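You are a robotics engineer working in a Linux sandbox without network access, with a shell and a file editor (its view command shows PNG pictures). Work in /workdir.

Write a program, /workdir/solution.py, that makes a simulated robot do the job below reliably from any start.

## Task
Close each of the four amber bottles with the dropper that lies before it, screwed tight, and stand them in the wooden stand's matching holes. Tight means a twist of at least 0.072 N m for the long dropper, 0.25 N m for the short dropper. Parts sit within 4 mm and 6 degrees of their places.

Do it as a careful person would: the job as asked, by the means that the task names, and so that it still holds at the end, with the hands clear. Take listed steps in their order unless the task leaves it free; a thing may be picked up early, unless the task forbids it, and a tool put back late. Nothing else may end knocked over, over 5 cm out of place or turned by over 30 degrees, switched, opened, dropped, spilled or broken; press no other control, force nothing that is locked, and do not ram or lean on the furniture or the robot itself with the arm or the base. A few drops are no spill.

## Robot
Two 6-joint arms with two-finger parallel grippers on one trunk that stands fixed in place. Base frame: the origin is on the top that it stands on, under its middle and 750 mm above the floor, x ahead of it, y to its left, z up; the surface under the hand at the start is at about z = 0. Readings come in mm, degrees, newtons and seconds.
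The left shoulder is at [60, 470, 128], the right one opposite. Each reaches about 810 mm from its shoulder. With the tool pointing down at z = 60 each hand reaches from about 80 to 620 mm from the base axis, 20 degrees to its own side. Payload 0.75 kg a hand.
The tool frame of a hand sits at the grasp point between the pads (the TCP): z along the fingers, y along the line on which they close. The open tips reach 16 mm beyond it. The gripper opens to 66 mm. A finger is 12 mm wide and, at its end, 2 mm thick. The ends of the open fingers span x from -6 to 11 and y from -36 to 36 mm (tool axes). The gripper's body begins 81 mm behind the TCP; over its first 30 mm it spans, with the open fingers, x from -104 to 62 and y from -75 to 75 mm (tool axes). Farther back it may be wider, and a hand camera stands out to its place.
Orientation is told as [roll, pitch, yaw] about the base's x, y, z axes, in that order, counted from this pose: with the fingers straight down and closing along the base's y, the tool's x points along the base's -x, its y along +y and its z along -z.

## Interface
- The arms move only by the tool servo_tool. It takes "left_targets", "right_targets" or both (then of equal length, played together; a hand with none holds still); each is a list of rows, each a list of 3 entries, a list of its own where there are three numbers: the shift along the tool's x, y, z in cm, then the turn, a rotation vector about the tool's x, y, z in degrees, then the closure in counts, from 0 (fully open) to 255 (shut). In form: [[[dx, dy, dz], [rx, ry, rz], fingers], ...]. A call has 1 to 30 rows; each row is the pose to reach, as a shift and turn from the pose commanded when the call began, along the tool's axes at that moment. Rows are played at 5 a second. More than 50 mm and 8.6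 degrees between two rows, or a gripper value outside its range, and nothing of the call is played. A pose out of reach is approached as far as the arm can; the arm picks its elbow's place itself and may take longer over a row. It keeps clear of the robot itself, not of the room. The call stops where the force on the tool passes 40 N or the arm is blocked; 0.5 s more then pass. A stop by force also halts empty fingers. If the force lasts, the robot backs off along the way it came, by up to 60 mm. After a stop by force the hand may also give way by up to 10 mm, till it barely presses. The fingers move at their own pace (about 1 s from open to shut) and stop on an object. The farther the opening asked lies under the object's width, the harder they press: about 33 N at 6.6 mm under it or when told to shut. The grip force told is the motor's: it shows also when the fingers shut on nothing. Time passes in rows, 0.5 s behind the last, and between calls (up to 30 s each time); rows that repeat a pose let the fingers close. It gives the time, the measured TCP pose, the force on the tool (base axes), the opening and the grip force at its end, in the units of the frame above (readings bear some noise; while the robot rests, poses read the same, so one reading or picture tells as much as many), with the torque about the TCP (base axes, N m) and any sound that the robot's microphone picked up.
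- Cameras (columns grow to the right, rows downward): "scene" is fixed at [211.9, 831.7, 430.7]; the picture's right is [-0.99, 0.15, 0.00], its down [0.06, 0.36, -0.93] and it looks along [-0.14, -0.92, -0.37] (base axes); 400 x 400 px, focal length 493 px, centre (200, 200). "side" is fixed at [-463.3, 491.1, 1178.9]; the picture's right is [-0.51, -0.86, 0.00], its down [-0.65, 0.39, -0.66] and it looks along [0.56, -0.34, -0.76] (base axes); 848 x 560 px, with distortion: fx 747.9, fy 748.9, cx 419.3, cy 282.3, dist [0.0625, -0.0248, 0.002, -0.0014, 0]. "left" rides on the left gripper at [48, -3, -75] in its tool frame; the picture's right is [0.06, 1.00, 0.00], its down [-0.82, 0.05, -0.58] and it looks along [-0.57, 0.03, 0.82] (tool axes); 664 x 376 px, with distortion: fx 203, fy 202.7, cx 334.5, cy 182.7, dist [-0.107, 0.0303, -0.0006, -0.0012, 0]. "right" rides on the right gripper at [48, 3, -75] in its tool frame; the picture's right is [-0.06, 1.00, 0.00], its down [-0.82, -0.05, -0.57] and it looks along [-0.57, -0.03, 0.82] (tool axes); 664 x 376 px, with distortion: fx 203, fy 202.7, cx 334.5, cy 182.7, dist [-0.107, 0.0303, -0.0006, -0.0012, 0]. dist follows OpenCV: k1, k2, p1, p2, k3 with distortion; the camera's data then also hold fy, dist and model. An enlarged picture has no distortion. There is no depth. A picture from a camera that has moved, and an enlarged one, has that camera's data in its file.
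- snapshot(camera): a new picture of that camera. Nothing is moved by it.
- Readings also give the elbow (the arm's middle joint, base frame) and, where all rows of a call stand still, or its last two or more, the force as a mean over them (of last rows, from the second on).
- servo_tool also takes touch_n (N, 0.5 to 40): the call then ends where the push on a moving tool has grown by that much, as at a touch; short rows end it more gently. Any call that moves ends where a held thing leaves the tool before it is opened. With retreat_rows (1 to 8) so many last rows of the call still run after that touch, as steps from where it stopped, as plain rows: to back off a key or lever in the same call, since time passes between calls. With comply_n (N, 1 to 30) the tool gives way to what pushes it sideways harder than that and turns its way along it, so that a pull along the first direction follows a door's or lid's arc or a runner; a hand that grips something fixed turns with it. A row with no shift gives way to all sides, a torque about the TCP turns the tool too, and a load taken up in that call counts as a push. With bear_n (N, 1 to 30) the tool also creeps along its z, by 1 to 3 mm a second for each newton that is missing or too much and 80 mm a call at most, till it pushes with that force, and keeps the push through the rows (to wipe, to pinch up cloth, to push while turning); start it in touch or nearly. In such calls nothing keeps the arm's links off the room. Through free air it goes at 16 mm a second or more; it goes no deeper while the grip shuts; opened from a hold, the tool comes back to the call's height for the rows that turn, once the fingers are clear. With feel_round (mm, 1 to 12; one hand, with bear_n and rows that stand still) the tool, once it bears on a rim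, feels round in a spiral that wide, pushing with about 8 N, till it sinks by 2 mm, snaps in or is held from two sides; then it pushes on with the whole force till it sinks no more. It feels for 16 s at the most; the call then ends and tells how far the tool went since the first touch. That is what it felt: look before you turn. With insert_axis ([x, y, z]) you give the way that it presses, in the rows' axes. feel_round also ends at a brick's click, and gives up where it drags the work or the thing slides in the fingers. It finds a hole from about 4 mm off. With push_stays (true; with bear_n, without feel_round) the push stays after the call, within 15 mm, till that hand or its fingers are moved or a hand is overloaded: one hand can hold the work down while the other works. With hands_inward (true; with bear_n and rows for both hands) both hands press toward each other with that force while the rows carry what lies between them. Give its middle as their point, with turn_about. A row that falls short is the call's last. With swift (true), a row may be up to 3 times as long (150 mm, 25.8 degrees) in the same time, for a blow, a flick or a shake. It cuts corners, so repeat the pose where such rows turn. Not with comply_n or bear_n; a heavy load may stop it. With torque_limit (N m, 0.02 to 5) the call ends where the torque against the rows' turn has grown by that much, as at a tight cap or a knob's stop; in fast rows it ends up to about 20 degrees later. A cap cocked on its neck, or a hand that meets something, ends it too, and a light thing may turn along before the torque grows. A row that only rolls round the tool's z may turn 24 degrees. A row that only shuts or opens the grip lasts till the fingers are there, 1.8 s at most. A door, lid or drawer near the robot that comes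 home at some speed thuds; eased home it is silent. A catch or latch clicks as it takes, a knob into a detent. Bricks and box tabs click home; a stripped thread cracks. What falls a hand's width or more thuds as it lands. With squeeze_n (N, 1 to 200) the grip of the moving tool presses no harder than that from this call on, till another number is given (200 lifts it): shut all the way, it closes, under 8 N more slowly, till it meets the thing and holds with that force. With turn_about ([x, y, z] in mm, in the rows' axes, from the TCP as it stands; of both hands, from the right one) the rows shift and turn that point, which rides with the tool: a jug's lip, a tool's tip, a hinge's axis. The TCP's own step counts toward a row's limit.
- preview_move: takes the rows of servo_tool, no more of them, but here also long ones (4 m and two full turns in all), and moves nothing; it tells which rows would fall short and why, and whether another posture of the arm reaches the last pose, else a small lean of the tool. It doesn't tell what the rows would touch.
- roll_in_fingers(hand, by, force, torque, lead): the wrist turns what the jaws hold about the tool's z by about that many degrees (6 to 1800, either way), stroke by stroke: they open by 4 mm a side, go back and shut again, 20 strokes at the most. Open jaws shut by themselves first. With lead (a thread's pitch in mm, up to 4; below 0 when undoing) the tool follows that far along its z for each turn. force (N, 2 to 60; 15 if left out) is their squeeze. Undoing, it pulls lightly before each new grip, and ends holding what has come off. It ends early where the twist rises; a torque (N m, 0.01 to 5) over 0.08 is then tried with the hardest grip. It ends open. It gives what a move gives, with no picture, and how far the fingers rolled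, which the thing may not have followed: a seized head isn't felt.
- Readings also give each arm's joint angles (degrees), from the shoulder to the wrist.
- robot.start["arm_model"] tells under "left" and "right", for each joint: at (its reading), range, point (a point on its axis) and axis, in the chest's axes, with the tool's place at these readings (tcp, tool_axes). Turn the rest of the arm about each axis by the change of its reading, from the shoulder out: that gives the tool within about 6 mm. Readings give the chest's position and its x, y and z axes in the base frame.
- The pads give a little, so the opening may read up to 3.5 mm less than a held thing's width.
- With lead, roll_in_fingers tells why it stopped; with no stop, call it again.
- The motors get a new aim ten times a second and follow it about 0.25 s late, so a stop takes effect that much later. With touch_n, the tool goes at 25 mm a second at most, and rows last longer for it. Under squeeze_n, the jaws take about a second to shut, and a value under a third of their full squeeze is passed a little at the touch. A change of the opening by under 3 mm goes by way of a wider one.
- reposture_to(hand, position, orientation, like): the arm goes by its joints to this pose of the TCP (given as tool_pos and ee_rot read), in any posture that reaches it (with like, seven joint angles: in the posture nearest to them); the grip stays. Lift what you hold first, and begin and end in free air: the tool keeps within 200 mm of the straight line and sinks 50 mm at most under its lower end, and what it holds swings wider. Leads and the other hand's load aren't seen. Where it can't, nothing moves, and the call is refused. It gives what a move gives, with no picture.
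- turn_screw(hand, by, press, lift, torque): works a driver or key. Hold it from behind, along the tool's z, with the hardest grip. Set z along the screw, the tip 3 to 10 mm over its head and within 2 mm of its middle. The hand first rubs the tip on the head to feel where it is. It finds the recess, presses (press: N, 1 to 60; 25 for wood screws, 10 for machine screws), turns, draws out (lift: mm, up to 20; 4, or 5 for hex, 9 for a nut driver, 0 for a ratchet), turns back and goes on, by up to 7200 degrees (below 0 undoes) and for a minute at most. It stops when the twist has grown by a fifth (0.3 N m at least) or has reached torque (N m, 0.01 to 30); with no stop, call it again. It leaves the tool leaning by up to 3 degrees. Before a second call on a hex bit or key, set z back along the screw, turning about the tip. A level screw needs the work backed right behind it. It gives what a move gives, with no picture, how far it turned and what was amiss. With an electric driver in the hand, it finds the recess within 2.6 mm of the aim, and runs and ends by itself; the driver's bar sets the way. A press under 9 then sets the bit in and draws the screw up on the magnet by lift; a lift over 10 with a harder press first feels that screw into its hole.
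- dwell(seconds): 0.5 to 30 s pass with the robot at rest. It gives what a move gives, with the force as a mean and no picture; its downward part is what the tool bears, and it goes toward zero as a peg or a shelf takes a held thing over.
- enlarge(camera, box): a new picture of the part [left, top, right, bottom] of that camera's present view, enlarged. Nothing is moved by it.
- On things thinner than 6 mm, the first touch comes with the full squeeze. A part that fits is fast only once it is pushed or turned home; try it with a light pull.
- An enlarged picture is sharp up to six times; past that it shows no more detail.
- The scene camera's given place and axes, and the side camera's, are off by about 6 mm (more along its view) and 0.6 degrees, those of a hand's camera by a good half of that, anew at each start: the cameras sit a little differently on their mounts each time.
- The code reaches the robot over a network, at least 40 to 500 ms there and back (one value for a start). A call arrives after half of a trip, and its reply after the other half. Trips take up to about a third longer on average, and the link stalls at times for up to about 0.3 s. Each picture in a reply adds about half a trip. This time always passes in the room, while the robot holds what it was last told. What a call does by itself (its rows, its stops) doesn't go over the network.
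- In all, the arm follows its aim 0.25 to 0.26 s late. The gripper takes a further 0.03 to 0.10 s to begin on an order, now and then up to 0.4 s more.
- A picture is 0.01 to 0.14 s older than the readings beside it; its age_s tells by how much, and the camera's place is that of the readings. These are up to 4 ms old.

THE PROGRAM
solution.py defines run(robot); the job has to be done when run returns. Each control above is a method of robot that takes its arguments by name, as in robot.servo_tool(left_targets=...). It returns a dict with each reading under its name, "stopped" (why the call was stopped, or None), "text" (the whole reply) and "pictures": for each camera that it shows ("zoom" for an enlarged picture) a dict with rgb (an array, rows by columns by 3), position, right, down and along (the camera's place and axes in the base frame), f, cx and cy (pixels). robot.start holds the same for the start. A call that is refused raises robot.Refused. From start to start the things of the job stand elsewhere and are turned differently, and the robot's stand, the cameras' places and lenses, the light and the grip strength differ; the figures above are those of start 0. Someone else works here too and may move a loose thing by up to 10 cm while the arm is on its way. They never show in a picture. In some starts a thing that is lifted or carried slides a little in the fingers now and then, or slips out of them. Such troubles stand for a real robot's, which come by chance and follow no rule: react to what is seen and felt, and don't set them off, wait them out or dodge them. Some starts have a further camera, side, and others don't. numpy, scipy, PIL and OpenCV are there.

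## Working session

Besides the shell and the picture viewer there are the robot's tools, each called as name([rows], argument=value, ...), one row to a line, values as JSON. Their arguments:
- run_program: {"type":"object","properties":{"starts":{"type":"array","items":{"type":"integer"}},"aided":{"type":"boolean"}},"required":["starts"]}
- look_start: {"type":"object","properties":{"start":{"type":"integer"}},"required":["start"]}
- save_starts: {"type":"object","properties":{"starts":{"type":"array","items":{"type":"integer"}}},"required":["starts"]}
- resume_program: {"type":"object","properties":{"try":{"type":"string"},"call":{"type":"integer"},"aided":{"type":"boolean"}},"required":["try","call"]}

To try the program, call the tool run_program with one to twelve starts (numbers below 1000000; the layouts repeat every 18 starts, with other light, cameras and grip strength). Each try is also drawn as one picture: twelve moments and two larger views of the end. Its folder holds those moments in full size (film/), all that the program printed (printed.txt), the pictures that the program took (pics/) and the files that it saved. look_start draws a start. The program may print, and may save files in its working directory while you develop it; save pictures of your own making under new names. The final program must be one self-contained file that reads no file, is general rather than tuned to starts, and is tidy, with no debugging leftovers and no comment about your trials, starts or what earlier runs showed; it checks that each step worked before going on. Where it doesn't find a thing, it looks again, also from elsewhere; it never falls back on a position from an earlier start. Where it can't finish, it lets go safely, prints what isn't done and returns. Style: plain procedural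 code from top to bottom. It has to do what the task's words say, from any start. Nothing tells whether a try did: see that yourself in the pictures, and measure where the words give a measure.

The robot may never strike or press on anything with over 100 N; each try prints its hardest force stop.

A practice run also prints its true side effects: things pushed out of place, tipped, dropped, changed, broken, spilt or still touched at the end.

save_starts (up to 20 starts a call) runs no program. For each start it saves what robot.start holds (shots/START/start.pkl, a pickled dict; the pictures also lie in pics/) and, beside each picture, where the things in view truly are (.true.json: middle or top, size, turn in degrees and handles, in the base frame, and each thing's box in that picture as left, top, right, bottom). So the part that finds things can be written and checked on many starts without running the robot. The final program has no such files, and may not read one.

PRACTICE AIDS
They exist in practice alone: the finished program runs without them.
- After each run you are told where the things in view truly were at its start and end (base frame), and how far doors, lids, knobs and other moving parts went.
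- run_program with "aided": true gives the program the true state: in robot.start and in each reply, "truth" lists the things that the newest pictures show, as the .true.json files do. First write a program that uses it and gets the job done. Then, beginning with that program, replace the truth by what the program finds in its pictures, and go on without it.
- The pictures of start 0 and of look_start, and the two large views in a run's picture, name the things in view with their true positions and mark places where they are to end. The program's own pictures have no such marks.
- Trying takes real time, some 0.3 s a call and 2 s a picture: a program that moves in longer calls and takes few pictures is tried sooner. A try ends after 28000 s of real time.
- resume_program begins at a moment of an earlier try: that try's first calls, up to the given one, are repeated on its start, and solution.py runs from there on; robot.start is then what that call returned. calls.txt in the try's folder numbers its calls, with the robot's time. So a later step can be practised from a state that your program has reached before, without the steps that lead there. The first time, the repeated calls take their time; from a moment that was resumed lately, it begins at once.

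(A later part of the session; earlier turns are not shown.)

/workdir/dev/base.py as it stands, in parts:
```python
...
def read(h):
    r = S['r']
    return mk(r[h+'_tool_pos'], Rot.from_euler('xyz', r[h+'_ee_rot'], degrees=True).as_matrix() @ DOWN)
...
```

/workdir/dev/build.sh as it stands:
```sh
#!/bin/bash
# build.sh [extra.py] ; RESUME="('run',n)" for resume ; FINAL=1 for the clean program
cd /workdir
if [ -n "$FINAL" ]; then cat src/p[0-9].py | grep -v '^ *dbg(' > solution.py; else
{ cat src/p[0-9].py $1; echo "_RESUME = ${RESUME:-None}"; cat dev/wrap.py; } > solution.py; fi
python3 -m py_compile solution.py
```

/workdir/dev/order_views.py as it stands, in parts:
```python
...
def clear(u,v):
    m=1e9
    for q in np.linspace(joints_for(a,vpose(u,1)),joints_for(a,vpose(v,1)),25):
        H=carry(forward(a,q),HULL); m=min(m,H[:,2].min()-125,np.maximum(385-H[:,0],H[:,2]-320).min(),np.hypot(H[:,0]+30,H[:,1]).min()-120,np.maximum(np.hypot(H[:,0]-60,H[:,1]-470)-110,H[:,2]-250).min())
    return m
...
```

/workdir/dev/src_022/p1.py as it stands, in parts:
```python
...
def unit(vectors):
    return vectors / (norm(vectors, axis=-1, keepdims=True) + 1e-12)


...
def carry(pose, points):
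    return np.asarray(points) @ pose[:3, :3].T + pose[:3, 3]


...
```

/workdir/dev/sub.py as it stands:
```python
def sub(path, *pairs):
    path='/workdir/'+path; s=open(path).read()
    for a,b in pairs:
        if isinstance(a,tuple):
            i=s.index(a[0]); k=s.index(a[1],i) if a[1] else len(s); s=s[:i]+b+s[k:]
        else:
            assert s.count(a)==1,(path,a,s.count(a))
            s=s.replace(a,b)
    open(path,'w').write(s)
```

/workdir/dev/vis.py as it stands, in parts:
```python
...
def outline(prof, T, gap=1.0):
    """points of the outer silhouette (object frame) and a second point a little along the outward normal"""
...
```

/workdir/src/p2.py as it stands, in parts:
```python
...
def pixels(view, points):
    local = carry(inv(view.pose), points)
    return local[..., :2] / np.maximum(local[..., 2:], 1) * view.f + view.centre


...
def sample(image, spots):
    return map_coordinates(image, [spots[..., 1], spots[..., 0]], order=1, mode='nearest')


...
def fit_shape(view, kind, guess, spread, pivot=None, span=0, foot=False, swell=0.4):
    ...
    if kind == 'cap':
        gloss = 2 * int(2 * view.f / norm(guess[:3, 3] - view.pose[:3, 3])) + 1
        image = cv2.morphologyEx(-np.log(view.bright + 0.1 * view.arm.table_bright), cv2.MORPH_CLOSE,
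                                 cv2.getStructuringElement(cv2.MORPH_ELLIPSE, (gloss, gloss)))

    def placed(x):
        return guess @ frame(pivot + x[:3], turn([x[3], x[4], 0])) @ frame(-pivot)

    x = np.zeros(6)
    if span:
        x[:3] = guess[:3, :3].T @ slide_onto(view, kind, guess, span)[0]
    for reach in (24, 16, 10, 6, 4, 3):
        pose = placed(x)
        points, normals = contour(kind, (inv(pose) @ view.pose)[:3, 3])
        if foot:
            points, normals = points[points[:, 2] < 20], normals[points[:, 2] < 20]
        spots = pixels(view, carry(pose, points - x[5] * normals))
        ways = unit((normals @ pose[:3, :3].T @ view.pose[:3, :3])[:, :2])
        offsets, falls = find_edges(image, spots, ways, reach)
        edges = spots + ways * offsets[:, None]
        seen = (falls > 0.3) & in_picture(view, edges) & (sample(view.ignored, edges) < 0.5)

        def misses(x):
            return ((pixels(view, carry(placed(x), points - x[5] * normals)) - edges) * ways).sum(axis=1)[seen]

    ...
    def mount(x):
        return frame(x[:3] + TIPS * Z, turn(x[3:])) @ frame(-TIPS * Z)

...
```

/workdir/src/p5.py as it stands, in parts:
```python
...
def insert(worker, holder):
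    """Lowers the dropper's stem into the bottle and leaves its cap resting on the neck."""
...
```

View /workdir/pics/m1.png

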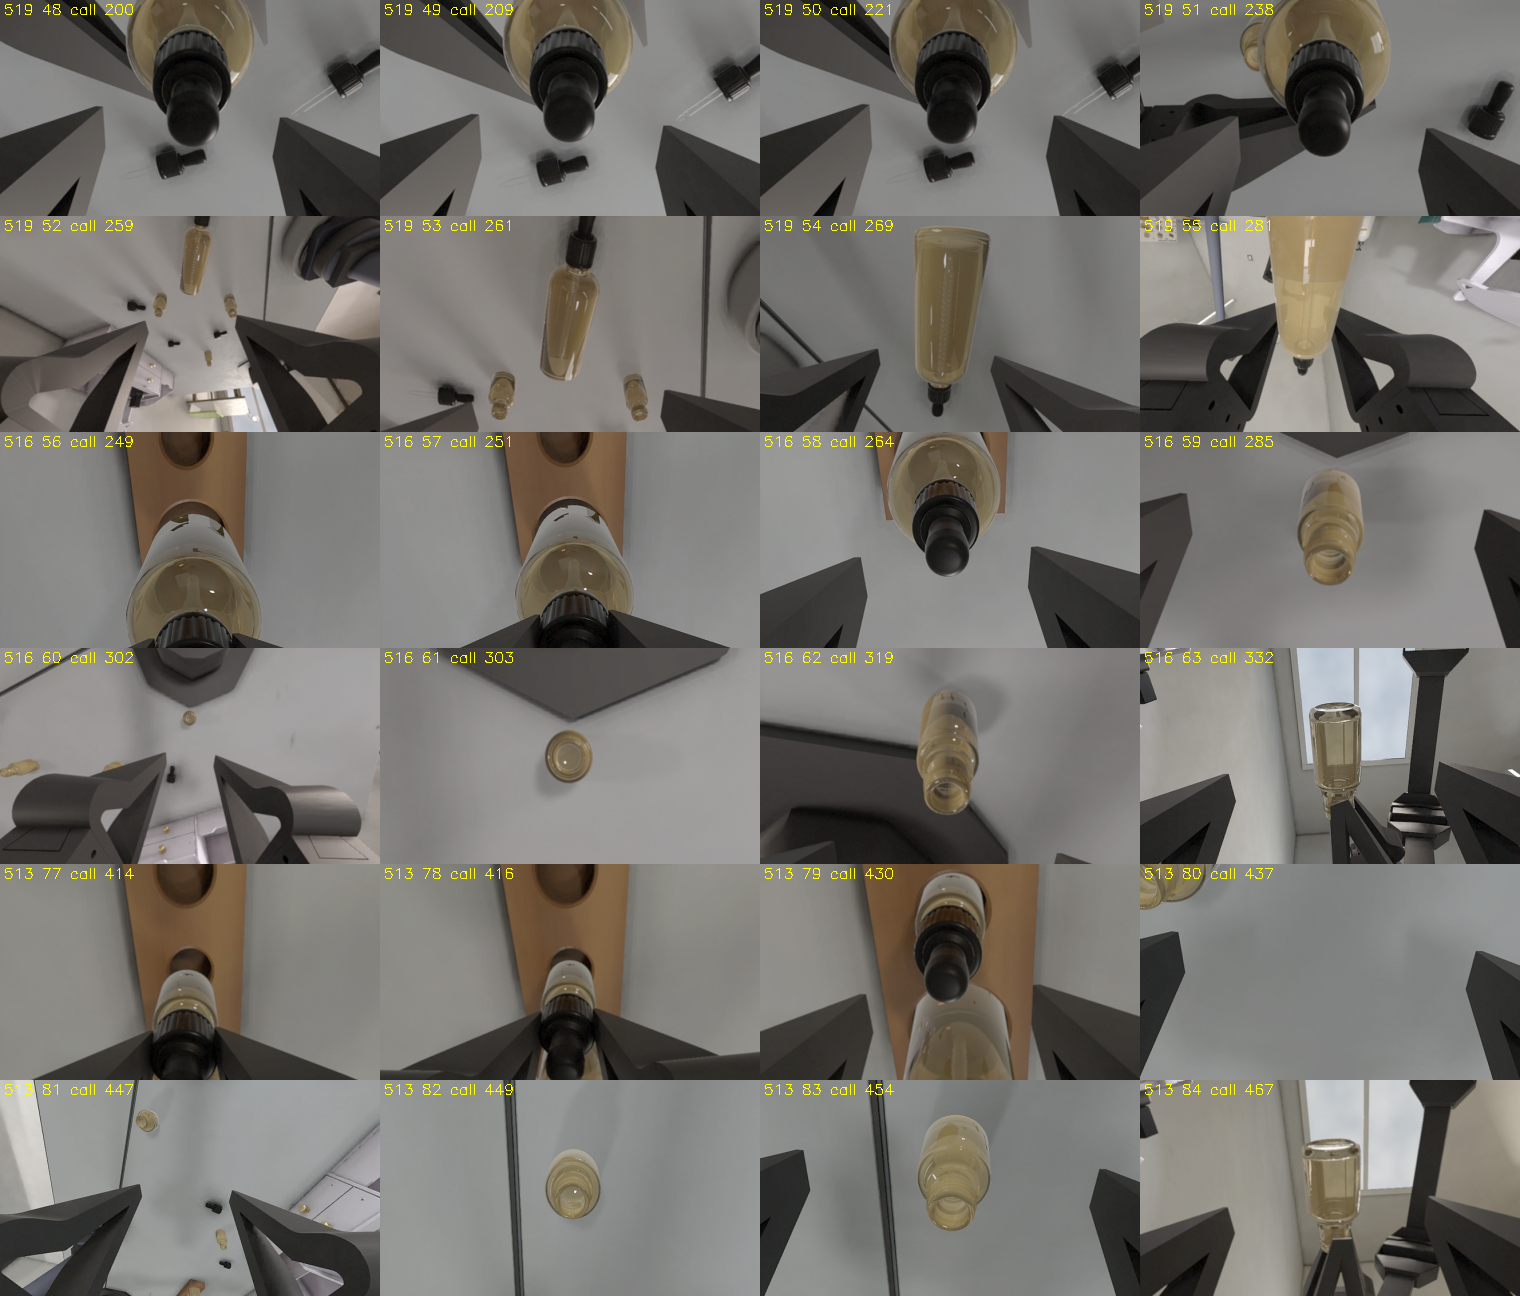

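run_program(starts=[522,523,524,525,526,527,528,529])

```text
start 522: the program ran to its end; ended at 1188 s after 700 calls; force stops 0; side effects: none; picture: runs/029_start522/film.png
truly, at the start (base frame, mm): large dropper bottle middle [65.0, 204.0, 56.0], turned -177.0 degrees; slim dropper bottle middle [284.0, 280.0, 29.0], turned -142.0 degrees; squat dropper bottle middle [217.0, 357.0, 28.0], turned -135.0 degrees; squat dropper bottle middle [132.0, 9.0, 28.0], turned 111.0 degrees; long dropper middle [172.0, 251.0, 8.0], turned -80.0 degrees; short dropper middle [193.0, 118.0, 10.0], turned -137.0 degrees; short dropper middle [294.0, 105.0, 10.0], turned -108.0 degrees; short dropper middle [183.0, -111.0, 10.0], turned -111.0 degrees; deodorant cap middle [459.0, 8.0, 100.0], turned -94.0 degrees; roll-on deodorant middle [459.0, 8.0, 57.0], turned -94.0 degrees; perfume cap middle [463.0, 184.0, 159.0], turned -82.0 degrees; perfume bottle middle [463.0, 184.0, 111.0], turned -82.0 degrees; organiser lid middle [493.0, 168.0, 121.0], turned to -0.0 degrees (shut 0.0, open 67.0); swivel mirror middle [546.0, 169.0, 239.0], turned to 124.1 degrees (shut 0.0, open 180.0); organiser top drawer middle [496.0, 169.0, 80.0], slid to 0.0 (shut 0.0, open 140.0); make-up organiser middle [505.0, 168.0, 129.0], turned -90.0 degrees
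truly, at the end (base frame, mm): large dropper bottle middle [350.0, -285.0, 62.0], turned -132.0 degrees; slim dropper bottle middle [350.0, -337.0, 35.0], turned -39.0 degrees; squat dropper bottle middle [350.0, -387.0, 34.0], turned -143.0 degrees; squat dropper bottle middle [351.0, -437.0, 34.0], turned 114.0 degrees; long dropper middle [350.0, -285.0, 79.0], turned -39.0 degrees; short dropper middle [350.0, -337.0, 52.0], turned -26.0 degrees; short dropper middle [350.0, -387.0, 52.0], turned -31.0 degrees; short dropper middle [351.0, -437.0, 51.0], turned 136.0 degrees; wooden bottle stand middle [350.0, -360.0, 12.0], turned -90.0 degrees; glass stirring rod middle [215.0, -500.0, 3.0], turned -82.0 degrees; small beaker middle [350.0, -550.0, 34.0], turned -60.0 degrees; oil pump middle [511.0, -520.0, 183.0], slid to -0.0 (shut 0.0, open 15.0); perfume cap middle [463.0, 184.0, 159.0], turned -82.0 degrees; perfume bottle middle [463.0, 184.0, 111.0], turned -82.0 degrees; jojoba pump bottle middle [525.0, -520.0, 80.0], turned -90.0 degrees; organiser lid middle [493.0, 168.0, 121.0], turned to -0.0 degrees (shut 0.0, open 67.0)
truly, parts that move: organiser lid turns from 0 (shut) to 67 (open) degrees: -0 at the start, -0 to -0 on the way, -0 at the end; swivel mirror turns from 0 (shut) to 180 (open) degrees: 124.1 at the start, 124.1 to 124.1 on the way, 124.1 at the end; organiser top drawer slides from 0 (shut) to 140 (open) mm: 0 at the start, 0 to 0 on the way, 0 at the end; oil pump slides from 0 (shut) to 15 (open) mm: -0 at the start, -0 to -0 on the way, -0 at the end; organiser bottom drawer slides from 0 (shut) to 140 (open) mm: 0 at the start, 0 to 0 on the way, 0 at the end

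start 523: the program ran to its end; ended at 1259 s after 759 calls; force stops 0; side effects: none; picture: runs/029_start523/film.png
truly, at the start (base frame, mm): large dropper bottle middle [98.0, 310.0, 56.0], turned -158.0 degrees; slim dropper bottle middle [266.0, 245.0, 29.0], turned 87.0 degrees; squat dropper bottle middle [406.0, 10.0, 28.0], turned 168.0 degrees; squat dropper bottle middle [245.0, -72.0, 28.0], turned 147.0 degrees; long dropper middle [220.0, 323.0, 8.0], turned -116.0 degrees; short dropper middle [380.0, 272.0, 10.0], turned -136.0 degrees; short dropper middle [362.0, 186.0, 10.0], turned -106.0 degrees; short dropper middle [284.0, -4.0, 10.0], turned -105.0 degrees; perfume cap middle [513.0, 284.0, 159.0], turned -82.0 degrees; perfume bottle middle [513.0, 284.0, 111.0], turned -82.0 degrees; swivel mirror middle [596.0, 269.0, 239.0], turned to 124.1 degrees (shut 0.0, open 180.0); organiser lid middle [543.0, 268.0, 121.0], turned to -0.0 degrees (shut 0.0, open 67.0); deodorant cap middle [509.0, 108.0, 100.0], turned -94.0 degrees; organiser top drawer middle [546.0, 269.0, 80.0], slid to 0.0 (shut 0.0, open 140.0); roll-on deodorant middle [509.0, 108.0, 57.0], turned -94.0 degrees; make-up organiser middle [554.0, 268.0, 129.0], turned -90.0 degrees
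truly, at the end (base frame, mm): large dropper bottle middle [401.0, -185.0, 62.0], turned -154.0 degrees; slim dropper bottle middle [401.0, -237.0, 35.0], turned 66.0 degrees; squat dropper bottle middle [401.0, -287.0, 34.0], turned 138.0 degrees; squat dropper bottle middle [400.0, -338.0, 34.0], turned 171.0 degrees; long dropper middle [401.0, -185.0, 79.0], turned -66.0 degrees; short dropper middle [401.0, -237.0, 52.0], turned -48.0 degrees; short dropper middle [401.0, -287.0, 51.0], turned -64.0 degrees; short dropper middle [400.0, -338.0, 51.0], turned 136.0 degrees; glass stirring rod middle [265.0, -400.0, 3.0], turned -82.0 degrees; small beaker middle [400.0, -450.0, 34.0], turned -60.0 degrees; perfume cap middle [513.0, 284.0, 159.0], turned -82.0 degrees; wooden bottle stand middle [401.0, -260.0, 12.0], turned -90.0 degrees; oil pump middle [562.0, -420.0, 183.0], slid to -0.0 (shut 0.0, open 15.0); perfume bottle middle [513.0, 284.0, 111.0], turned -82.0 degrees; organiser lid middle [543.0, 268.0, 121.0], turned to -0.0 degrees (shut 0.0, open 67.0); kitchen scale middle [315.0, -640.0, 9.0], turned -90.0 degrees
truly, parts that move: swivel mirror turns from 0 (shut) to 180 (open) degrees: 124.1 at the start, 124.1 to 124.1 on the way, 124.1 at the end; organiser lid turns from 0 (shut) to 67 (open) degrees: -0 at the start, -0 to -0 on the way, -0 at the end; organiser top drawer slides from 0 (shut) to 140 (open) mm: 0 at the start, 0 to 0 on the way, 0 at the end; oil pump slides from 0 (shut) to 15 (open) mm: -0 at the start, -0 to -0 on the way, -0 at the end; kitchen scale tare button slides from 0 (shut) to 2 (open) mm: -0 at the start, -0 to -0 on the way, -0 at the end; organiser bottom drawer slides from 0 (shut) to 140 (open) mm: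 0 at the start, 0 to 0 on the way, 0 at the end

start 524: the program ran to its end; ended at 1365 s after 772 calls; force stops 0; side effects: none; picture: runs/029_start524/film.png
truly, at the start (base frame, mm): large dropper bottle middle [186.0, 357.0, 56.0], turned -68.0 degrees; slim dropper bottle middle [332.0, 443.0, 29.0], turned 111.0 degrees; squat dropper bottle middle [177.0, -15.0, 28.0], turned -178.0 degrees; squat dropper bottle middle [385.0, -140.0, 28.0], turned -145.0 degrees; long dropper middle [280.0, 299.0, 8.0], turned -85.0 degrees; short dropper middle [305.0, 228.0, 10.0], turned -127.0 degrees; short dropper middle [253.0, 114.0, 10.0], turned -106.0 degrees; short dropper middle [341.0, -64.0, 10.0], turned -127.0 degrees; perfume cap middle [463.0, 184.0, 159.0], turned -82.0 degrees; deodorant cap middle [459.0, 8.0, 100.0], turned -94.0 degrees; perfume bottle middle [463.0, 184.0, 111.0], turned -82.0 degrees; organiser lid middle [493.0, 168.0, 121.0], turned to -0.0 degrees (shut 0.0, open 67.0); swivel mirror middle [546.0, 169.0, 239.0], turned to 124.1 degrees (shut 0.0, open 180.0); roll-on deodorant middle [459.0, 8.0, 57.0], turned -94.0 degrees; organiser top drawer middle [496.0, 169.0, 80.0], slid to 0.0 (shut 0.0, open 140.0); make-up organiser middle [505.0, 168.0, 129.0], turned -90.0 degrees
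truly, at the end (base frame, mm): large dropper bottle middle [353.0, -284.0, 62.0], turned -72.0 degrees; slim dropper bottle middle [352.0, -337.0, 35.0], turned -154.0 degrees; squat dropper bottle middle [354.0, -387.0, 34.0], turned -168.0 degrees; squat dropper bottle middle [354.0, -437.0, 34.0], turned -61.0 degrees; long dropper middle [353.0, -284.0, 79.0], turned -37.0 degrees; short dropper middle [352.0, -337.0, 52.0], turned -26.0 degrees; short dropper middle [354.0, -387.0, 51.0], turned -51.0 degrees; short dropper middle [354.0, -437.0, 51.0], turned 129.0 degrees; wooden bottle stand middle [352.0, -360.0, 12.0], turned -90.0 degrees; glass stirring rod middle [215.0, -500.0, 3.0], turned -82.0 degrees; small beaker middle [350.0, -550.0, 34.0], turned -60.0 degrees; oil pump middle [511.0, -520.0, 183.0], slid to -0.0 (shut 0.0, open 15.0); perfume cap middle [463.0, 184.0, 159.0], turned -82.0 degrees; perfume bottle middle [463.0, 184.0, 111.0], turned -82.0 degrees; jojoba pump bottle middle [525.0, -520.0, 80.0], turned -90.0 degrees; organiser lid middle [493.0, 168.0, 121.0], turned to -0.0 degrees (shut 0.0, open 67.0)
truly, parts that move: organiser lid turns from 0 (shut) to 67 (open) degrees: -0 at the start, -0 to -0 on the way, -0 at the end; swivel mirror turns from 0 (shut) to 180 (open) degrees: 124.1 at the start, 124.1 to 124.1 on the way, 124.1 at the end; organiser top drawer slides from 0 (shut) to 140 (open) mm: 0 at the start, 0 to 0 on the way, 0 at the end; oil pump slides from 0 (shut) to 15 (open) mm: -0 at the start, -0 to -0 on the way, -0 at the end; organiser bottom drawer slides from 0 (shut) to 140 (open) mm: 0 at the start, 0 to 0 on the way, 0 at the end
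Trouble: the squat bottle is not where it was.

start 525: the program ran to its end; ended at 1424 s after 734 calls; force stops 0; side effects: none; picture: runs/029_start525/film.png
truly, at the start (base frame, mm): large dropper bottle middle [279.0, 344.0, 56.0], turned 165.0 degrees; slim dropper bottle middle [272.0, 188.0, 29.0], turned 80.0 degrees; squat dropper bottle middle [272.0, 111.0, 28.0], turned 48.0 degrees; squat dropper bottle middle [228.0, -56.0, 28.0], turned -111.0 degrees; long dropper middle [221.0, 271.0, 8.0], turned -101.0 degrees; short dropper middle [366.0, 243.0, 10.0], turned -104.0 degrees; short dropper middle [235.0, 110.0, 10.0], turned -115.0 degrees; short dropper middle [284.0, -100.0, 10.0], turned -130.0 degrees; deodorant cap middle [509.0, 8.0, 100.0], turned -94.0 degrees; perfume cap middle [513.0, 184.0, 159.0], turned -82.0 degrees; perfume bottle middle [513.0, 184.0, 111.0], turned -82.0 degrees; roll-on deodorant middle [509.0, 8.0, 57.0], turned -94.0 degrees; organiser lid middle [543.0, 168.0, 121.0], turned to -0.0 degrees (shut 0.0, open 67.0); swivel mirror middle [596.0, 169.0, 239.0], turned to 124.1 degrees (shut 0.0, open 180.0); organiser top drawer middle [546.0, 169.0, 80.0], slid to 0.0 (shut 0.0, open 140.0); make-up organiser middle [555.0, 168.0, 129.0], turned -90.0 degrees
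truly, at the end (base frame, mm): large dropper bottle middle [402.0, -285.0, 62.0], turned 131.0 degrees; slim dropper bottle middle [403.0, -337.0, 35.0], turned 70.0 degrees; squat dropper bottle middle [403.0, -386.0, 34.0], turned 42.0 degrees; squat dropper bottle middle [403.0, -438.0, 34.0], turned -95.0 degrees; long dropper middle [402.0, -285.0, 79.0], turned -59.0 degrees; short dropper middle [403.0, -337.0, 52.0], turned -49.0 degrees; short dropper middle [403.0, -386.0, 51.0], turned -56.0 degrees; short dropper middle [403.0, -438.0, 51.0], turned 127.0 degrees; glass stirring rod middle [265.0, -500.0, 3.0], turned -82.0 degrees; wooden bottle stand middle [402.0, -360.0, 12.0], turned -90.0 degrees; small beaker middle [400.0, -550.0, 34.0], turned -60.0 degrees; oil pump middle [561.0, -520.0, 183.0], slid to -0.0 (shut 0.0, open 15.0); perfume cap middle [513.0, 184.0, 159.0], turned -82.0 degrees; perfume bottle middle [513.0, 184.0, 111.0], turned -82.0 degrees; jojoba pump bottle middle [575.0, -520.0, 80.0], turned -90.0 degrees; organiser lid middle [543.0, 168.0, 121.0], turned to -0.0 degrees (shut 0.0, open 67.0)
truly, parts that move: organiser lid turns from 0 (shut) to 67 (open) degrees: -0 at the start, -0 to -0 on the way, -0 at the end; swivel mirror turns from 0 (shut) to 180 (open) degrees: 124.1 at the start, 124.1 to 124.1 on the way, 124.1 at the end; organiser top drawer slides from 0 (shut) to 140 (open) mm: 0 at the start, 0 to 0 on the way, 0 at the end; oil pump slides from 0 (shut) to 15 (open) mm: -0 at the start, -0 to -0 on the way, -0 at the end; organiser bottom drawer slides from 0 (shut) to 140 (open) mm: 0 at the start, 0 to 0 on the way, 0 at the end

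start 526: the program ran to its end; ended at 439 s after 236 calls; force stops 0; side effects: none; picture: runs/029_start526/film.png
truly, at the start (base frame, mm): large dropper bottle middle [179.0, 351.0, 56.0], turned 41.0 degrees; slim dropper bottle middle [189.0, 127.0, 29.0], turned -69.0 degrees; squat dropper bottle middle [203.0, -61.0, 28.0], turned -29.0 degrees; squat dropper bottle middle [293.0, -106.0, 28.0], turned -40.0 degrees; long dropper middle [134.0, 300.0, 8.0], turned -135.0 degrees; short dropper middle [281.0, 212.0, 10.0], turned -112.0 degrees; short dropper middle [270.0, 108.0, 10.0], turned -113.0 degrees; short dropper middle [376.0, -92.0, 10.0], turned -87.0 degrees; deodorant cap middle [459.0, 8.0, 100.0], turned -94.0 degrees; perfume cap middle [463.0, 184.0, 159.0], turned -82.0 degrees; roll-on deodorant middle [459.0, 8.0, 57.0], turned -94.0 degrees; perfume bottle middle [463.0, 184.0, 111.0], turned -82.0 degrees; swivel mirror middle [546.0, 169.0, 239.0], turned to 124.1 degrees (shut 0.0, open 180.0); organiser lid middle [493.0, 168.0, 121.0], turned to -0.0 degrees (shut 0.0, open 67.0); organiser top drawer middle [496.0, 169.0, 80.0], slid to 0.0 (shut 0.0, open 140.0); make-up organiser middle [505.0, 168.0, 129.0], turned -90.0 degrees
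truly, at the end (base frame, mm): large dropper bottle middle [179.0, 351.0, 56.0], turned 41.0 degrees; slim dropper bottle middle [189.0, 127.0, 29.0], turned -69.0 degrees; squat dropper bottle middle [203.0, -61.0, 28.0], turned -29.0 degrees; squat dropper bottle middle [293.0, -106.0, 28.0], turned -40.0 degrees; long dropper middle [134.0, 300.0, 8.0], turned -135.0 degrees; short dropper middle [281.0, 212.0, 10.0], turned -112.0 degrees; short dropper middle [270.0, 108.0, 10.0], turned -113.0 degrees; short dropper middle [376.0, -92.0, 10.0], turned -87.0 degrees; wooden bottle stand middle [350.0, -360.0, 12.0], turned -90.0 degrees; glass stirring rod middle [215.0, -500.0, 3.0], turned -82.0 degrees; small beaker middle [350.0, -550.0, 34.0], turned -60.0 degrees; oil pump middle [511.0, -520.0, 183.0], slid to -0.0 (shut 0.0, open 15.0); perfume cap middle [463.0, 184.0, 159.0], turned -82.0 degrees; perfume bottle middle [463.0, 184.0, 111.0], turned -82.0 degrees; jojoba pump bottle middle [525.0, -520.0, 80.0], turned -90.0 degrees; organiser lid middle [493.0, 168.0, 121.0], turned to -0.0 degrees (shut 0.0, open 67.0)
truly, parts that move: swivel mirror turns from 0 (shut) to 180 (open) degrees: 124.1 at the start, 124.1 to 124.1 on the way, 124.1 at the end; organiser lid turns from 0 (shut) to 67 (open) degrees: -0 at the start, -0 to -0 on the way, -0 at the end; organiser top drawer slides from 0 (shut) to 140 (open) mm: 0 at the start, 0 to 0 on the way, 0 at the end; oil pump slides from 0 (shut) to 15 (open) mm: -0 at the start, -0 to -0 on the way, -0 at the end; organiser bottom drawer slides from 0 (shut) to 140 (open) mm: 0 at the start, 0 to 0 on the way, 0 at the end
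Trouble: the right camera does not show its fingertips clearly.
Trouble: the right camera does not show its fingertips clearly.
Trouble: the right camera does not show its fingertips clearly.
Trouble: the right camera does not show its fingertips clearly.
Trouble: the right camera does not show its fingertips clearly.
Not done: no bottle is closed, since the things were not all found.

start 527: the program ran to its end; ended at 1134 s after 712 calls; force stops 0; side effects: none; picture: runs/029_start527/film.png
truly, at the start (base frame, mm): large dropper bottle middle [272.0, 415.0, 56.0], turned -14.0 degrees; slim dropper bottle middle [96.0, 198.0, 29.0], turned -99.0 degrees; squat dropper bottle middle [352.0, 62.0, 28.0], turned -83.0 degrees; squat dropper bottle middle [101.0, 59.0, 28.0], turned 48.0 degrees; long dropper middle [267.0, 348.0, 8.0], turned -114.0 degrees; short dropper middle [226.0, 205.0, 10.0], turned -99.0 degrees; short dropper middle [271.0, 93.0, 10.0], turned -117.0 degrees; short dropper middle [169.0, -104.0, 10.0], turned -103.0 degrees; perfume cap middle [463.0, 184.0, 159.0], turned -82.0 degrees; deodorant cap middle [459.0, 8.0, 100.0], turned -94.0 degrees; swivel mirror middle [546.0, 169.0, 239.0], turned to 124.1 degrees (shut 0.0, open 180.0); roll-on deodorant middle [459.0, 8.0, 57.0], turned -94.0 degrees; perfume bottle middle [463.0, 184.0, 111.0], turned -82.0 degrees; organiser lid middle [493.0, 168.0, 121.0], turned to -0.0 degrees (shut 0.0, open 67.0); organiser top drawer middle [496.0, 169.0, 80.0], slid to 0.0 (shut 0.0, open 140.0); make-up organiser middle [505.0, 168.0, 129.0], turned -90.0 degrees
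truly, at the end (base frame, mm): large dropper bottle middle [351.0, -284.0, 62.0], turned -57.0 degrees; slim dropper bottle middle [351.0, -337.0, 35.0], turned -73.0 degrees; squat dropper bottle middle [351.0, -386.0, 34.0], turned -101.0 degrees; squat dropper bottle middle [350.0, -437.0, 34.0], turned 43.0 degrees; long dropper middle [351.0, -284.0, 79.0], turned -52.0 degrees; short dropper middle [351.0, -337.0, 52.0], turned -36.0 degrees; short dropper middle [351.0, -386.0, 51.0], turned -55.0 degrees; short dropper middle [350.0, -437.0, 51.0], turned 132.0 degrees; wooden bottle stand middle [350.0, -360.0, 12.0], turned -90.0 degrees; glass stirring rod middle [215.0, -500.0, 3.0], turned -82.0 degrees; small beaker middle [350.0, -550.0, 34.0], turned -60.0 degrees; oil pump middle [511.0, -520.0, 183.0], slid to -0.0 (shut 0.0, open 15.0); perfume cap middle [463.0, 184.0, 159.0], turned -82.0 degrees; perfume bottle middle [463.0, 184.0, 111.0], turned -82.0 degrees; jojoba pump bottle middle [525.0, -520.0, 80.0], turned -90.0 degrees; organiser lid middle [493.0, 168.0, 121.0], turned to -0.0 degrees (shut 0.0, open 67.0)
truly, parts that move: swivel mirror turns from 0 (shut) to 180 (open) degrees: 124.1 at the start, 124.1 to 124.1 on the way, 124.1 at the end; organiser lid turns from 0 (shut) to 67 (open) degrees: -0 at the start, -0 to -0 on the way, -0 at the end; organiser top drawer slides from 0 (shut) to 140 (open) mm: 0 at the start, 0 to 0 on the way, 0 at the end; oil pump slides from 0 (shut) to 15 (open) mm: -0 at the start, -0 to -0 on the way, -0 at the end; organiser bottom drawer slides from 0 (shut) to 140 (open) mm: 0 at the start, 0 to 0 on the way, 0 at the end

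start 528: the program ran to its end; ended at 1375 s after 758 calls; force stops 0; side effects: none; picture: runs/029_start528/film.png
truly, at the start (base frame, mm): large dropper bottle middle [196.0, 395.0, 56.0], turned -168.0 degrees; slim dropper bottle middle [277.0, 443.0, 29.0], turned 1.0 degrees; squat dropper bottle middle [164.0, -18.0, 28.0], turned 63.0 degrees; squat dropper bottle middle [152.0, 49.0, 28.0], turned 165.0 degrees; long dropper middle [227.0, 334.0, 8.0], turned -87.0 degrees; short dropper middle [224.0, 240.0, 10.0], turned -129.0 degrees; short dropper middle [237.0, 92.0, 10.0], turned -105.0 degrees; short dropper middle [195.0, -100.0, 10.0], turned -110.0 degrees; oil pump middle [462.0, -520.0, 183.0], slid to -0.0 (shut 0.0, open 15.0); jojoba pump bottle middle [475.0, -520.0, 80.0], turned -90.0 degrees; small beaker middle [300.0, -550.0, 34.0], turned -60.0 degrees; perfume cap middle [413.0, 184.0, 159.0], turned -82.0 degrees; wooden bottle stand middle [300.0, -360.0, 12.0], turned -90.0 degrees; swivel mirror middle [496.0, 169.0, 239.0], turned to 124.1 degrees (shut 0.0, open 180.0); perfume bottle middle [413.0, 184.0, 111.0], turned -82.0 degrees; small funnel middle [398.0, -653.0, 25.0], turned -50.0 degrees
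truly, at the end (base frame, mm): large dropper bottle middle [301.0, -286.0, 62.0], turned -154.0 degrees; slim dropper bottle middle [301.0, -338.0, 35.0], turned -132.0 degrees; squat dropper bottle middle [302.0, -438.0, 34.0], turned 77.0 degrees; squat dropper bottle middle [302.0, -387.0, 34.0], turned -161.0 degrees; long dropper middle [301.0, -286.0, 79.0], turned -16.0 degrees; short dropper middle [301.0, -338.0, 52.0], turned -164.0 degrees; short dropper middle [302.0, -387.0, 51.0], turned -39.0 degrees; short dropper middle [302.0, -438.0, 51.0], turned 135.0 degrees; wooden bottle stand middle [301.0, -360.0, 12.0], turned -90.0 degrees; oil pump middle [462.0, -520.0, 183.0], slid to -0.0 (shut 0.0, open 15.0); small beaker middle [300.0, -550.0, 34.0], turned -60.0 degrees; perfume cap middle [413.0, 184.0, 159.0], turned -82.0 degrees; glass stirring rod middle [165.0, -500.0, 3.0], turned -82.0 degrees; perfume bottle middle [413.0, 184.0, 111.0], turned -82.0 degrees; jojoba pump bottle middle [475.0, -520.0, 80.0], turned -90.0 degrees; organiser lid middle [443.0, 168.0, 121.0], turned to -0.0 degrees (shut 0.0, open 67.0)
truly, parts that move: oil pump slides from 0 (shut) to 15 (open) mm: -0 at the start, -0 to -0 on the way, -0 at the end; swivel mirror turns from 0 (shut) to 180 (open) degrees: 124.1 at the start, 124.1 to 124.1 on the way, 124.1 at the end; organiser lid turns from 0 (shut) to 67 (open) degrees: -0 at the start, -0 to -0 on the way, -0 at the end; organiser top drawer slides from 0 (shut) to 140 (open) mm: 0 at the start, 0 to 0 on the way, 0 at the end; organiser bottom drawer slides from 0 (shut) to 140 (open) mm: 0 at the start, 0 to 0 on the way, 0 at the end

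start 529: the program ran to its end; ended at 1196 s after 740 calls; force stops 0; side effects: none; picture: runs/029_start529/film.png
truly, at the start (base frame, mm): large dropper bottle middle [166.0, 202.0, 56.0], turned -106.0 degrees; slim dropper bottle middle [237.0, 418.0, 29.0], turned 116.0 degrees; squat dropper bottle middle [419.0, 273.0, 28.0], turned -12.0 degrees; squat dropper bottle middle [195.0, 6.0, 28.0], turned 72.0 degrees; long dropper middle [238.0, 315.0, 8.0], turned -89.0 degrees; short dropper middle [320.0, 248.0, 10.0], turned -121.0 degrees; short dropper middle [325.0, 168.0, 10.0], turned -119.0 degrees; short dropper middle [300.0, 10.0, 10.0], turned -71.0 degrees; perfume cap middle [513.0, 234.0, 159.0], turned -82.0 degrees; perfume bottle middle [513.0, 234.0, 111.0], turned -82.0 degrees; organiser lid middle [543.0, 218.0, 121.0], turned to -0.0 degrees (shut 0.0, open 67.0); swivel mirror middle [596.0, 219.0, 239.0], turned to 124.1 degrees (shut 0.0, open 180.0); organiser top drawer middle [546.0, 219.0, 80.0], slid to 0.0 (shut 0.0, open 140.0); deodorant cap middle [509.0, 58.0, 100.0], turned -94.0 degrees; make-up organiser middle [555.0, 218.0, 129.0], turned -90.0 degrees; organiser bottom drawer middle [545.0, 219.0, 23.0], slid to 0.0 (shut 0.0, open 140.0)
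truly, at the end (base frame, mm): large dropper bottle middle [400.0, -235.0, 62.0], turned -109.0 degrees; slim dropper bottle middle [401.0, -286.0, 35.0], turned 70.0 degrees; squat dropper bottle middle [402.0, -336.0, 34.0], turned -67.0 degrees; squat dropper bottle middle [402.0, -386.0, 34.0], turned 85.0 degrees; long dropper middle [400.0, -235.0, 79.0], turned -66.0 degrees; short dropper middle [401.0, -286.0, 52.0], turned -47.0 degrees; short dropper middle [402.0, -336.0, 51.0], turned -65.0 degrees; short dropper middle [402.0, -386.0, 51.0], turned 137.0 degrees; glass stirring rod middle [265.0, -450.0, 3.0], turned -82.0 degrees; small beaker middle [400.0, -500.0, 34.0], turned -60.0 degrees; wooden bottle stand middle [401.0, -309.0, 12.0], turned -90.0 degrees; perfume cap middle [513.0, 234.0, 159.0], turned -82.0 degrees; oil pump middle [561.0, -470.0, 183.0], slid to -0.0 (shut 0.0, open 15.0); perfume bottle middle [513.0, 234.0, 111.0], turned -82.0 degrees; organiser lid middle [543.0, 218.0, 121.0], turned to -0.0 degrees (shut 0.0, open 67.0); jojoba pump bottle middle [575.0, -470.0, 80.0], turned -90.0 degrees
truly, parts that move: organiser lid turns from 0 (shut) to 67 (open) degrees: -0 at the start, -0 to -0 on the way, -0 at the end; swivel mirror turns from 0 (shut) to 180 (open) degrees: 124.1 at the start, 124.1 to 124.1 on the way, 124.1 at the end; organiser top drawer slides from 0 (shut) to 140 (open) mm: 0 at the start, 0 to 0 on the way, 0 at the end; organiser bottom drawer slides from 0 (shut) to 140 (open) mm: 0 at the start, 0 to 0 on the way, 0 at the end; oil pump slides from 0 (shut) to 15 (open) mm: -0 at the start, -0 to -0 on the way, -0 at the end
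```

```bash
cd /workdir; ls runs/029_start526/pics | grep zoom | head -24 | tr '\n' ' '; cat > dev/tips.py <<'EOF'
# tips.py RUN... : runs locate_camera on a run's fingertip pictures, draws the fit -> pics/m1.png
import sys,glob,json,cv2,numpy as np
from types import SimpleNamespace as NS
def load(src=None):
    G={'__name__':'sol'}; s=''.join(open(f'/workdir/src/p{i}.py').read() for i in range(1,6)) if src is None else open(src).read()
    exec(compile(s,'sol','exec'),G); G['log']=[]; G['dbg']=lambda *a,**k:G['log'].append(a); return G
def views_of(run,k):
    F=sorted(glob.glob(f'/workdir/runs/{run}/pics/*_zoom.png'))
    return [F[11*k+i] for i in (3,7,9)]
def fit(G,run,k):
    arm=NS(name=('left','right')[k],width=66.0)
    s=(1,-1)[k]
    arm.told_mount=G['camera_frame'](dict(position=[48,-3*s,-75],right=[.0566*s,.998,0],down=[-.817,.046*s,-.574],along=[-.573,.0325*s,.819]))
    V=[]
    for f in views_of(run,k):
        j=json.load(open(f[:-3]+'json')); rgb=cv2.imread(f)[...,::-1]
        V.append(NS(arm=arm,f=j['f'],centre=np.array([j['cx'],j['cy']])-.5,bright=cv2.GaussianBlur(rgb.astype(np.float32),(0,0),.7).mean(axis=2),rgb=rgb))
    G['log'].clear(); ok=True
    try: G['locate_camera'](arm,V)
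    except G['Trouble']: ok=False
    return arm,V,ok,G['log'][-1]
if __name__=='__main__':
    G=load(); T=[]
    for a in sys.argv[1:]:
        run,k=a.split(':'); arm,V,ok,log=fit(G,run,int(k)); x=log[1]; print(a,ok,np.round(x,1),log[2:])
        P=G['finger_edges'](66.0)[0]; M=G['frame'](x[:3]+16*G['Z'],G['turn'](x[3:]))@G['frame'](-16*G['Z']); row=[]
        for v in V:
            im=np.ascontiguousarray((255*(v.rgb[...,::-1]/255.)**.55).astype('uint8')); v.pose=arm.told_mount
            for p in G['pixels'](v,P): cv2.circle(im,tuple(int(round(c)) for c in p),1,(255,0,0),-1)
            for p in G['pixels'](v,G['carry'](np.linalg.inv(M),P)): cv2.circle(im,tuple(int(round(c)) for c in p),1,(0,0,255),-1)
            row.append(cv2.resize(im,(520,293),interpolation=cv2.INTER_AREA))
        T.append(np.hstack(row))
    cv2.imwrite('/workdir/pics/m1.png',np.vstack(T))
EOF
python3 dev/tips.py 029_start526:0 029_start526:1
```

```text
005_zoom.json 005_zoom.png 008_zoom.json 008_zoom.png 010_zoom.json 010_zoom.png 011_zoom.json 011_zoom.png 014_zoom.json 014_zoom.png 016_zoom.json 016_zoom.png 020_zoom.json 020_zoom.png 021_zoom.json 021_zoom.png 024_zoom.json 024_zoom.png 025_zoom.json 025_zoom.png 027_zoom.json 027_zoom.png 031_zoom.json 031_zoom.png 029_start526:0 True [-2.7  1.1 -1.3  0.1  0.1 -0.3] (np.float64(0.9351851851851851),)
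029_start526:1 False [-2.8  0.3 17.4 -0.4 -0.1  0.3] (np.float64(0.3055555555555555),)
```

View /workdir/pics/m1.png

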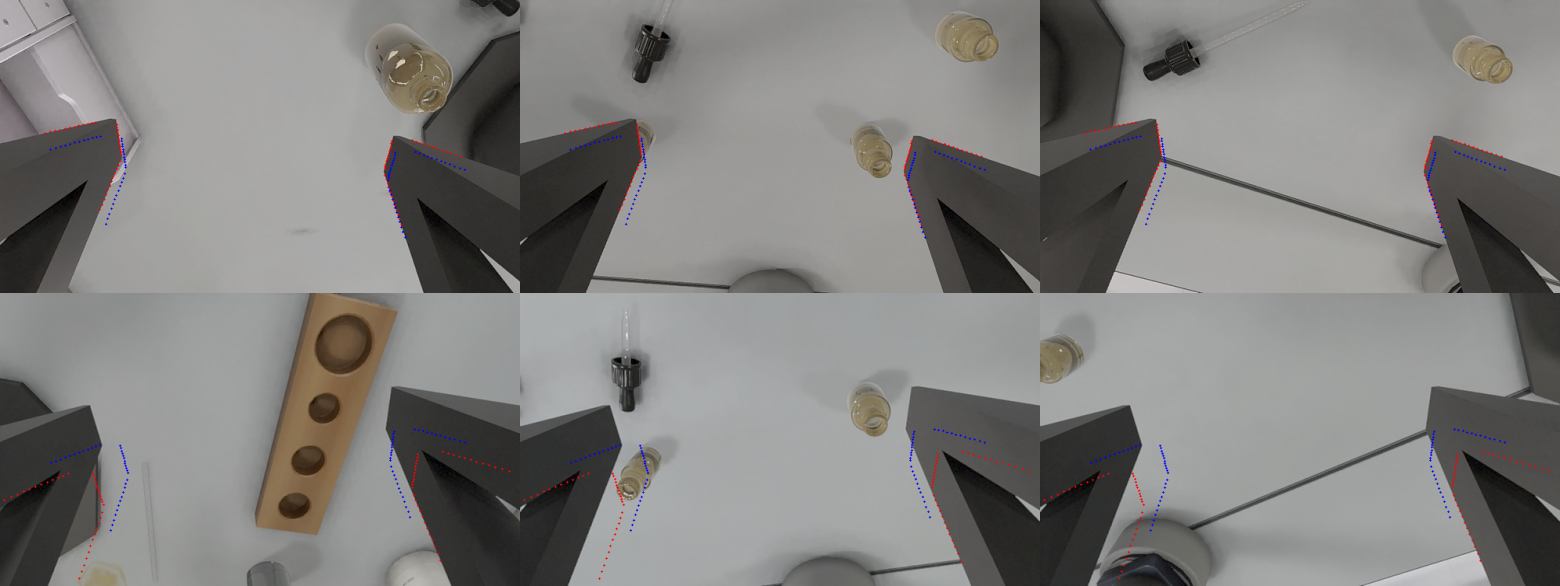

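```bash
cd /workdir; cat src/p[1-5].py > /tmp/old_src.py; python3 - <<'EOF'
import sys
sys.path.insert(0,'dev')
from sub import sub
sub('src/p2.py', ('''    x = np.zeros(6)
    for view in views:
        view.pose = arm.told_mount
    for reach in (30, 20, 12, 8, 5, 3):
        found = []
        for view in views:
            spots = pixels(view, carry(inv(mount(x)), points))
            normals = unit(pixels(view, carry(inv(mount(x)), points + 0.01 * ways)) - spots) @ [[0, 1], [-1, 0]]
''','''    def outline(view, x):
        spots = pixels(view, carry(inv(mount(x)), points))
        return spots, unit(pixels(view, carry(inv(mount(x)), points + 0.01 * ways)) - spots) @ [[0, 1], [-1, 0]]

    def contrast(view, x):
        spots, normals = outline(view, x)
        inside, outside = (np.log(sample(view.bright, spots + side * normals) + 8) for side in (-9, 9))
        return np.tanh(3 * (outside - inside)).sum()

    for view in views:
        view.pose = arm.told_mount
    shifts = np.mgrid[-15:16:2.5, -15:16:2.5, -18:19:3].reshape(3, -1).T
    x = max(np.c_[shifts, 0 * shifts], key=lambda x: sum(contrast(view, x) for view in views))
    for reach in (20, 12, 8, 5, 3):
        found = []
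        for view in views:
            spots, normals = outline(view, x)
'''))
EOF
cat > dev/tips2.py <<'EOF'
import sys,glob,time,numpy as np
sys.path.insert(0,'/workdir/dev'); from tips import *
N,O=load(),load('/tmp/old_src.py'); rs=np.random.RandomState(0); R=[]
runs=[r.split('/')[-2] for r in sorted(glob.glob('/workdir/runs/02[3-9]_*/pics')) if len(glob.glob(r+'/*_zoom.png'))>=22][int(sys.argv[1])::2]
for run in runs:
    for k in (0,1):
        t=time.time(); arm,V,ok,a=fit(N,run,k); t=time.time()-t; _,_,ok0,b=fit(O,run,k); m=arm.mount.copy() if ok else None
        # the same pictures with the told mount 10 mm off the true one, any way
        d=rs.randn(3); d*=10/np.linalg.norm(d); arm.told_mount=N['frame'](d)@m
        try: N['locate_camera'](arm,V); e=np.linalg.norm(arm.mount[:3,3]-m[:3,3])
        except N['Trouble']: e=99
        R.append([*a[1][:3],a[2],b[2],np.linalg.norm(a[1][:3]-b[1][:3]),e,t])
        if R[-1][5]>.3 or e>.5 or a[2]<.7: print(run,k,np.round(R[-1],2))
R=np.array(R); np.set_printoptions(precision=2,suppress=True); print(len(R),'\nstd',R.std(0),'\nmin',R.min(0),'\nmax',R.max(0))
EOF
export OMP_NUM_THREADS=1 OPENBLAS_NUM_THREADS=1; (timeout 560 python3 -W ignore dev/tips2.py 0 > /tmp/t0 2>&1 & timeout 560 python3 -W ignore dev/tips2.py 1 > /tmp/t1 2>&1; wait); cat /tmp/t0 /tmp/t1
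```

```text
023_start416 0 [ 0.5  -1.87 -7.11  0.95  0.95  0.    0.51  1.03]
024_start324 1 [-4.24  5.19  1.    0.93  0.93  0.    0.63  0.92]
027_start500 1 [-7.88  2.9   6.37  0.89  0.54 11.48  0.45  0.65]
027_start510 0 [-8.7   4.3   1.69  0.86  0.53  7.37  0.29  0.64]
60 
std [2.88 1.9  3.25 0.03 0.08 1.73 0.14 0.2 ] 
min [-8.72 -3.41 -7.11  0.78  0.53  0.    0.04  0.51] 
max [ 2.34  5.19  6.76  0.98  0.98 11.48  0.63  1.12]
024_start237 0 [ 0.17 -2.63 -2.26  0.92  0.92  0.    0.57  1.09]
026_start500 1 [-7.88  2.9   6.37  0.88  0.54 10.8   0.46  1.  ]
026_start510 0 [-8.7   4.29  1.69  0.87  0.53  7.65  0.3   0.97]
029_start522 0 [-2.32 -3.52 -1.07  0.9   0.9   0.    0.58  0.61]
029_start526 1 [-10.76   2.92   2.97   0.88   0.31  16.65   0.5    0.51]
58 
std [3.09 2.17 3.44 0.03 0.11 2.73 0.14 0.2 ] 
min [-10.76  -5.52  -7.53   0.84   0.31   0.     0.01   0.51] 
max [ 2.72  4.29  8.33  0.99  0.99 16.65  0.58  1.12]
```

```bash
cd /workdir; dev/build.sh && timeout 400 python3 -W ignore dev/mock.py 17 | tail -3; FINAL=1 dev/build.sh; cp solution.py dev/sol_030.py; diff dev/sol_028.py solution.py; awk 'length>120{print FILENAME": "FNR}' solution.py; grep -c "dbg" solution.py
```

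```text
17 0 348 4 []
17 1 497 4 []
612c612,620
<     x = np.zeros(6)
---
>     def outline(view, x):
>         spots = pixels(view, carry(inv(mount(x)), points))
>         return spots, unit(pixels(view, carry(inv(mount(x)), points + 0.01 * ways)) - spots) @ [[0, 1], [-1, 0]]
> 
>     def contrast(view, x):
>         spots, normals = outline(view, x)
>         inside, outside = (np.log(sample(view.bright, spots + side * normals) + 8) for side in (-9, 9))
>         return np.tanh(3 * (outside - inside)).sum()
> 
615c623,625
<     for reach in (30, 20, 12, 8, 5, 3):
---
>     shifts = np.mgrid[-15:16:2.5, -15:16:2.5, -18:19:3].reshape(3, -1).T
>     x = max(np.c_[shifts, 0 * shifts], key=lambda x: sum(contrast(view, x) for view in views))
>     for reach in (20, 12, 8, 5, 3):
618,619c628
<             spots = pixels(view, carry(inv(mount(x)), points))
<             normals = unit(pixels(view, carry(inv(mount(x)), points + 0.01 * ways)) - spots) @ [[0, 1], [-1, 0]]
---
>             spots, normals = outline(view, x)
0
```

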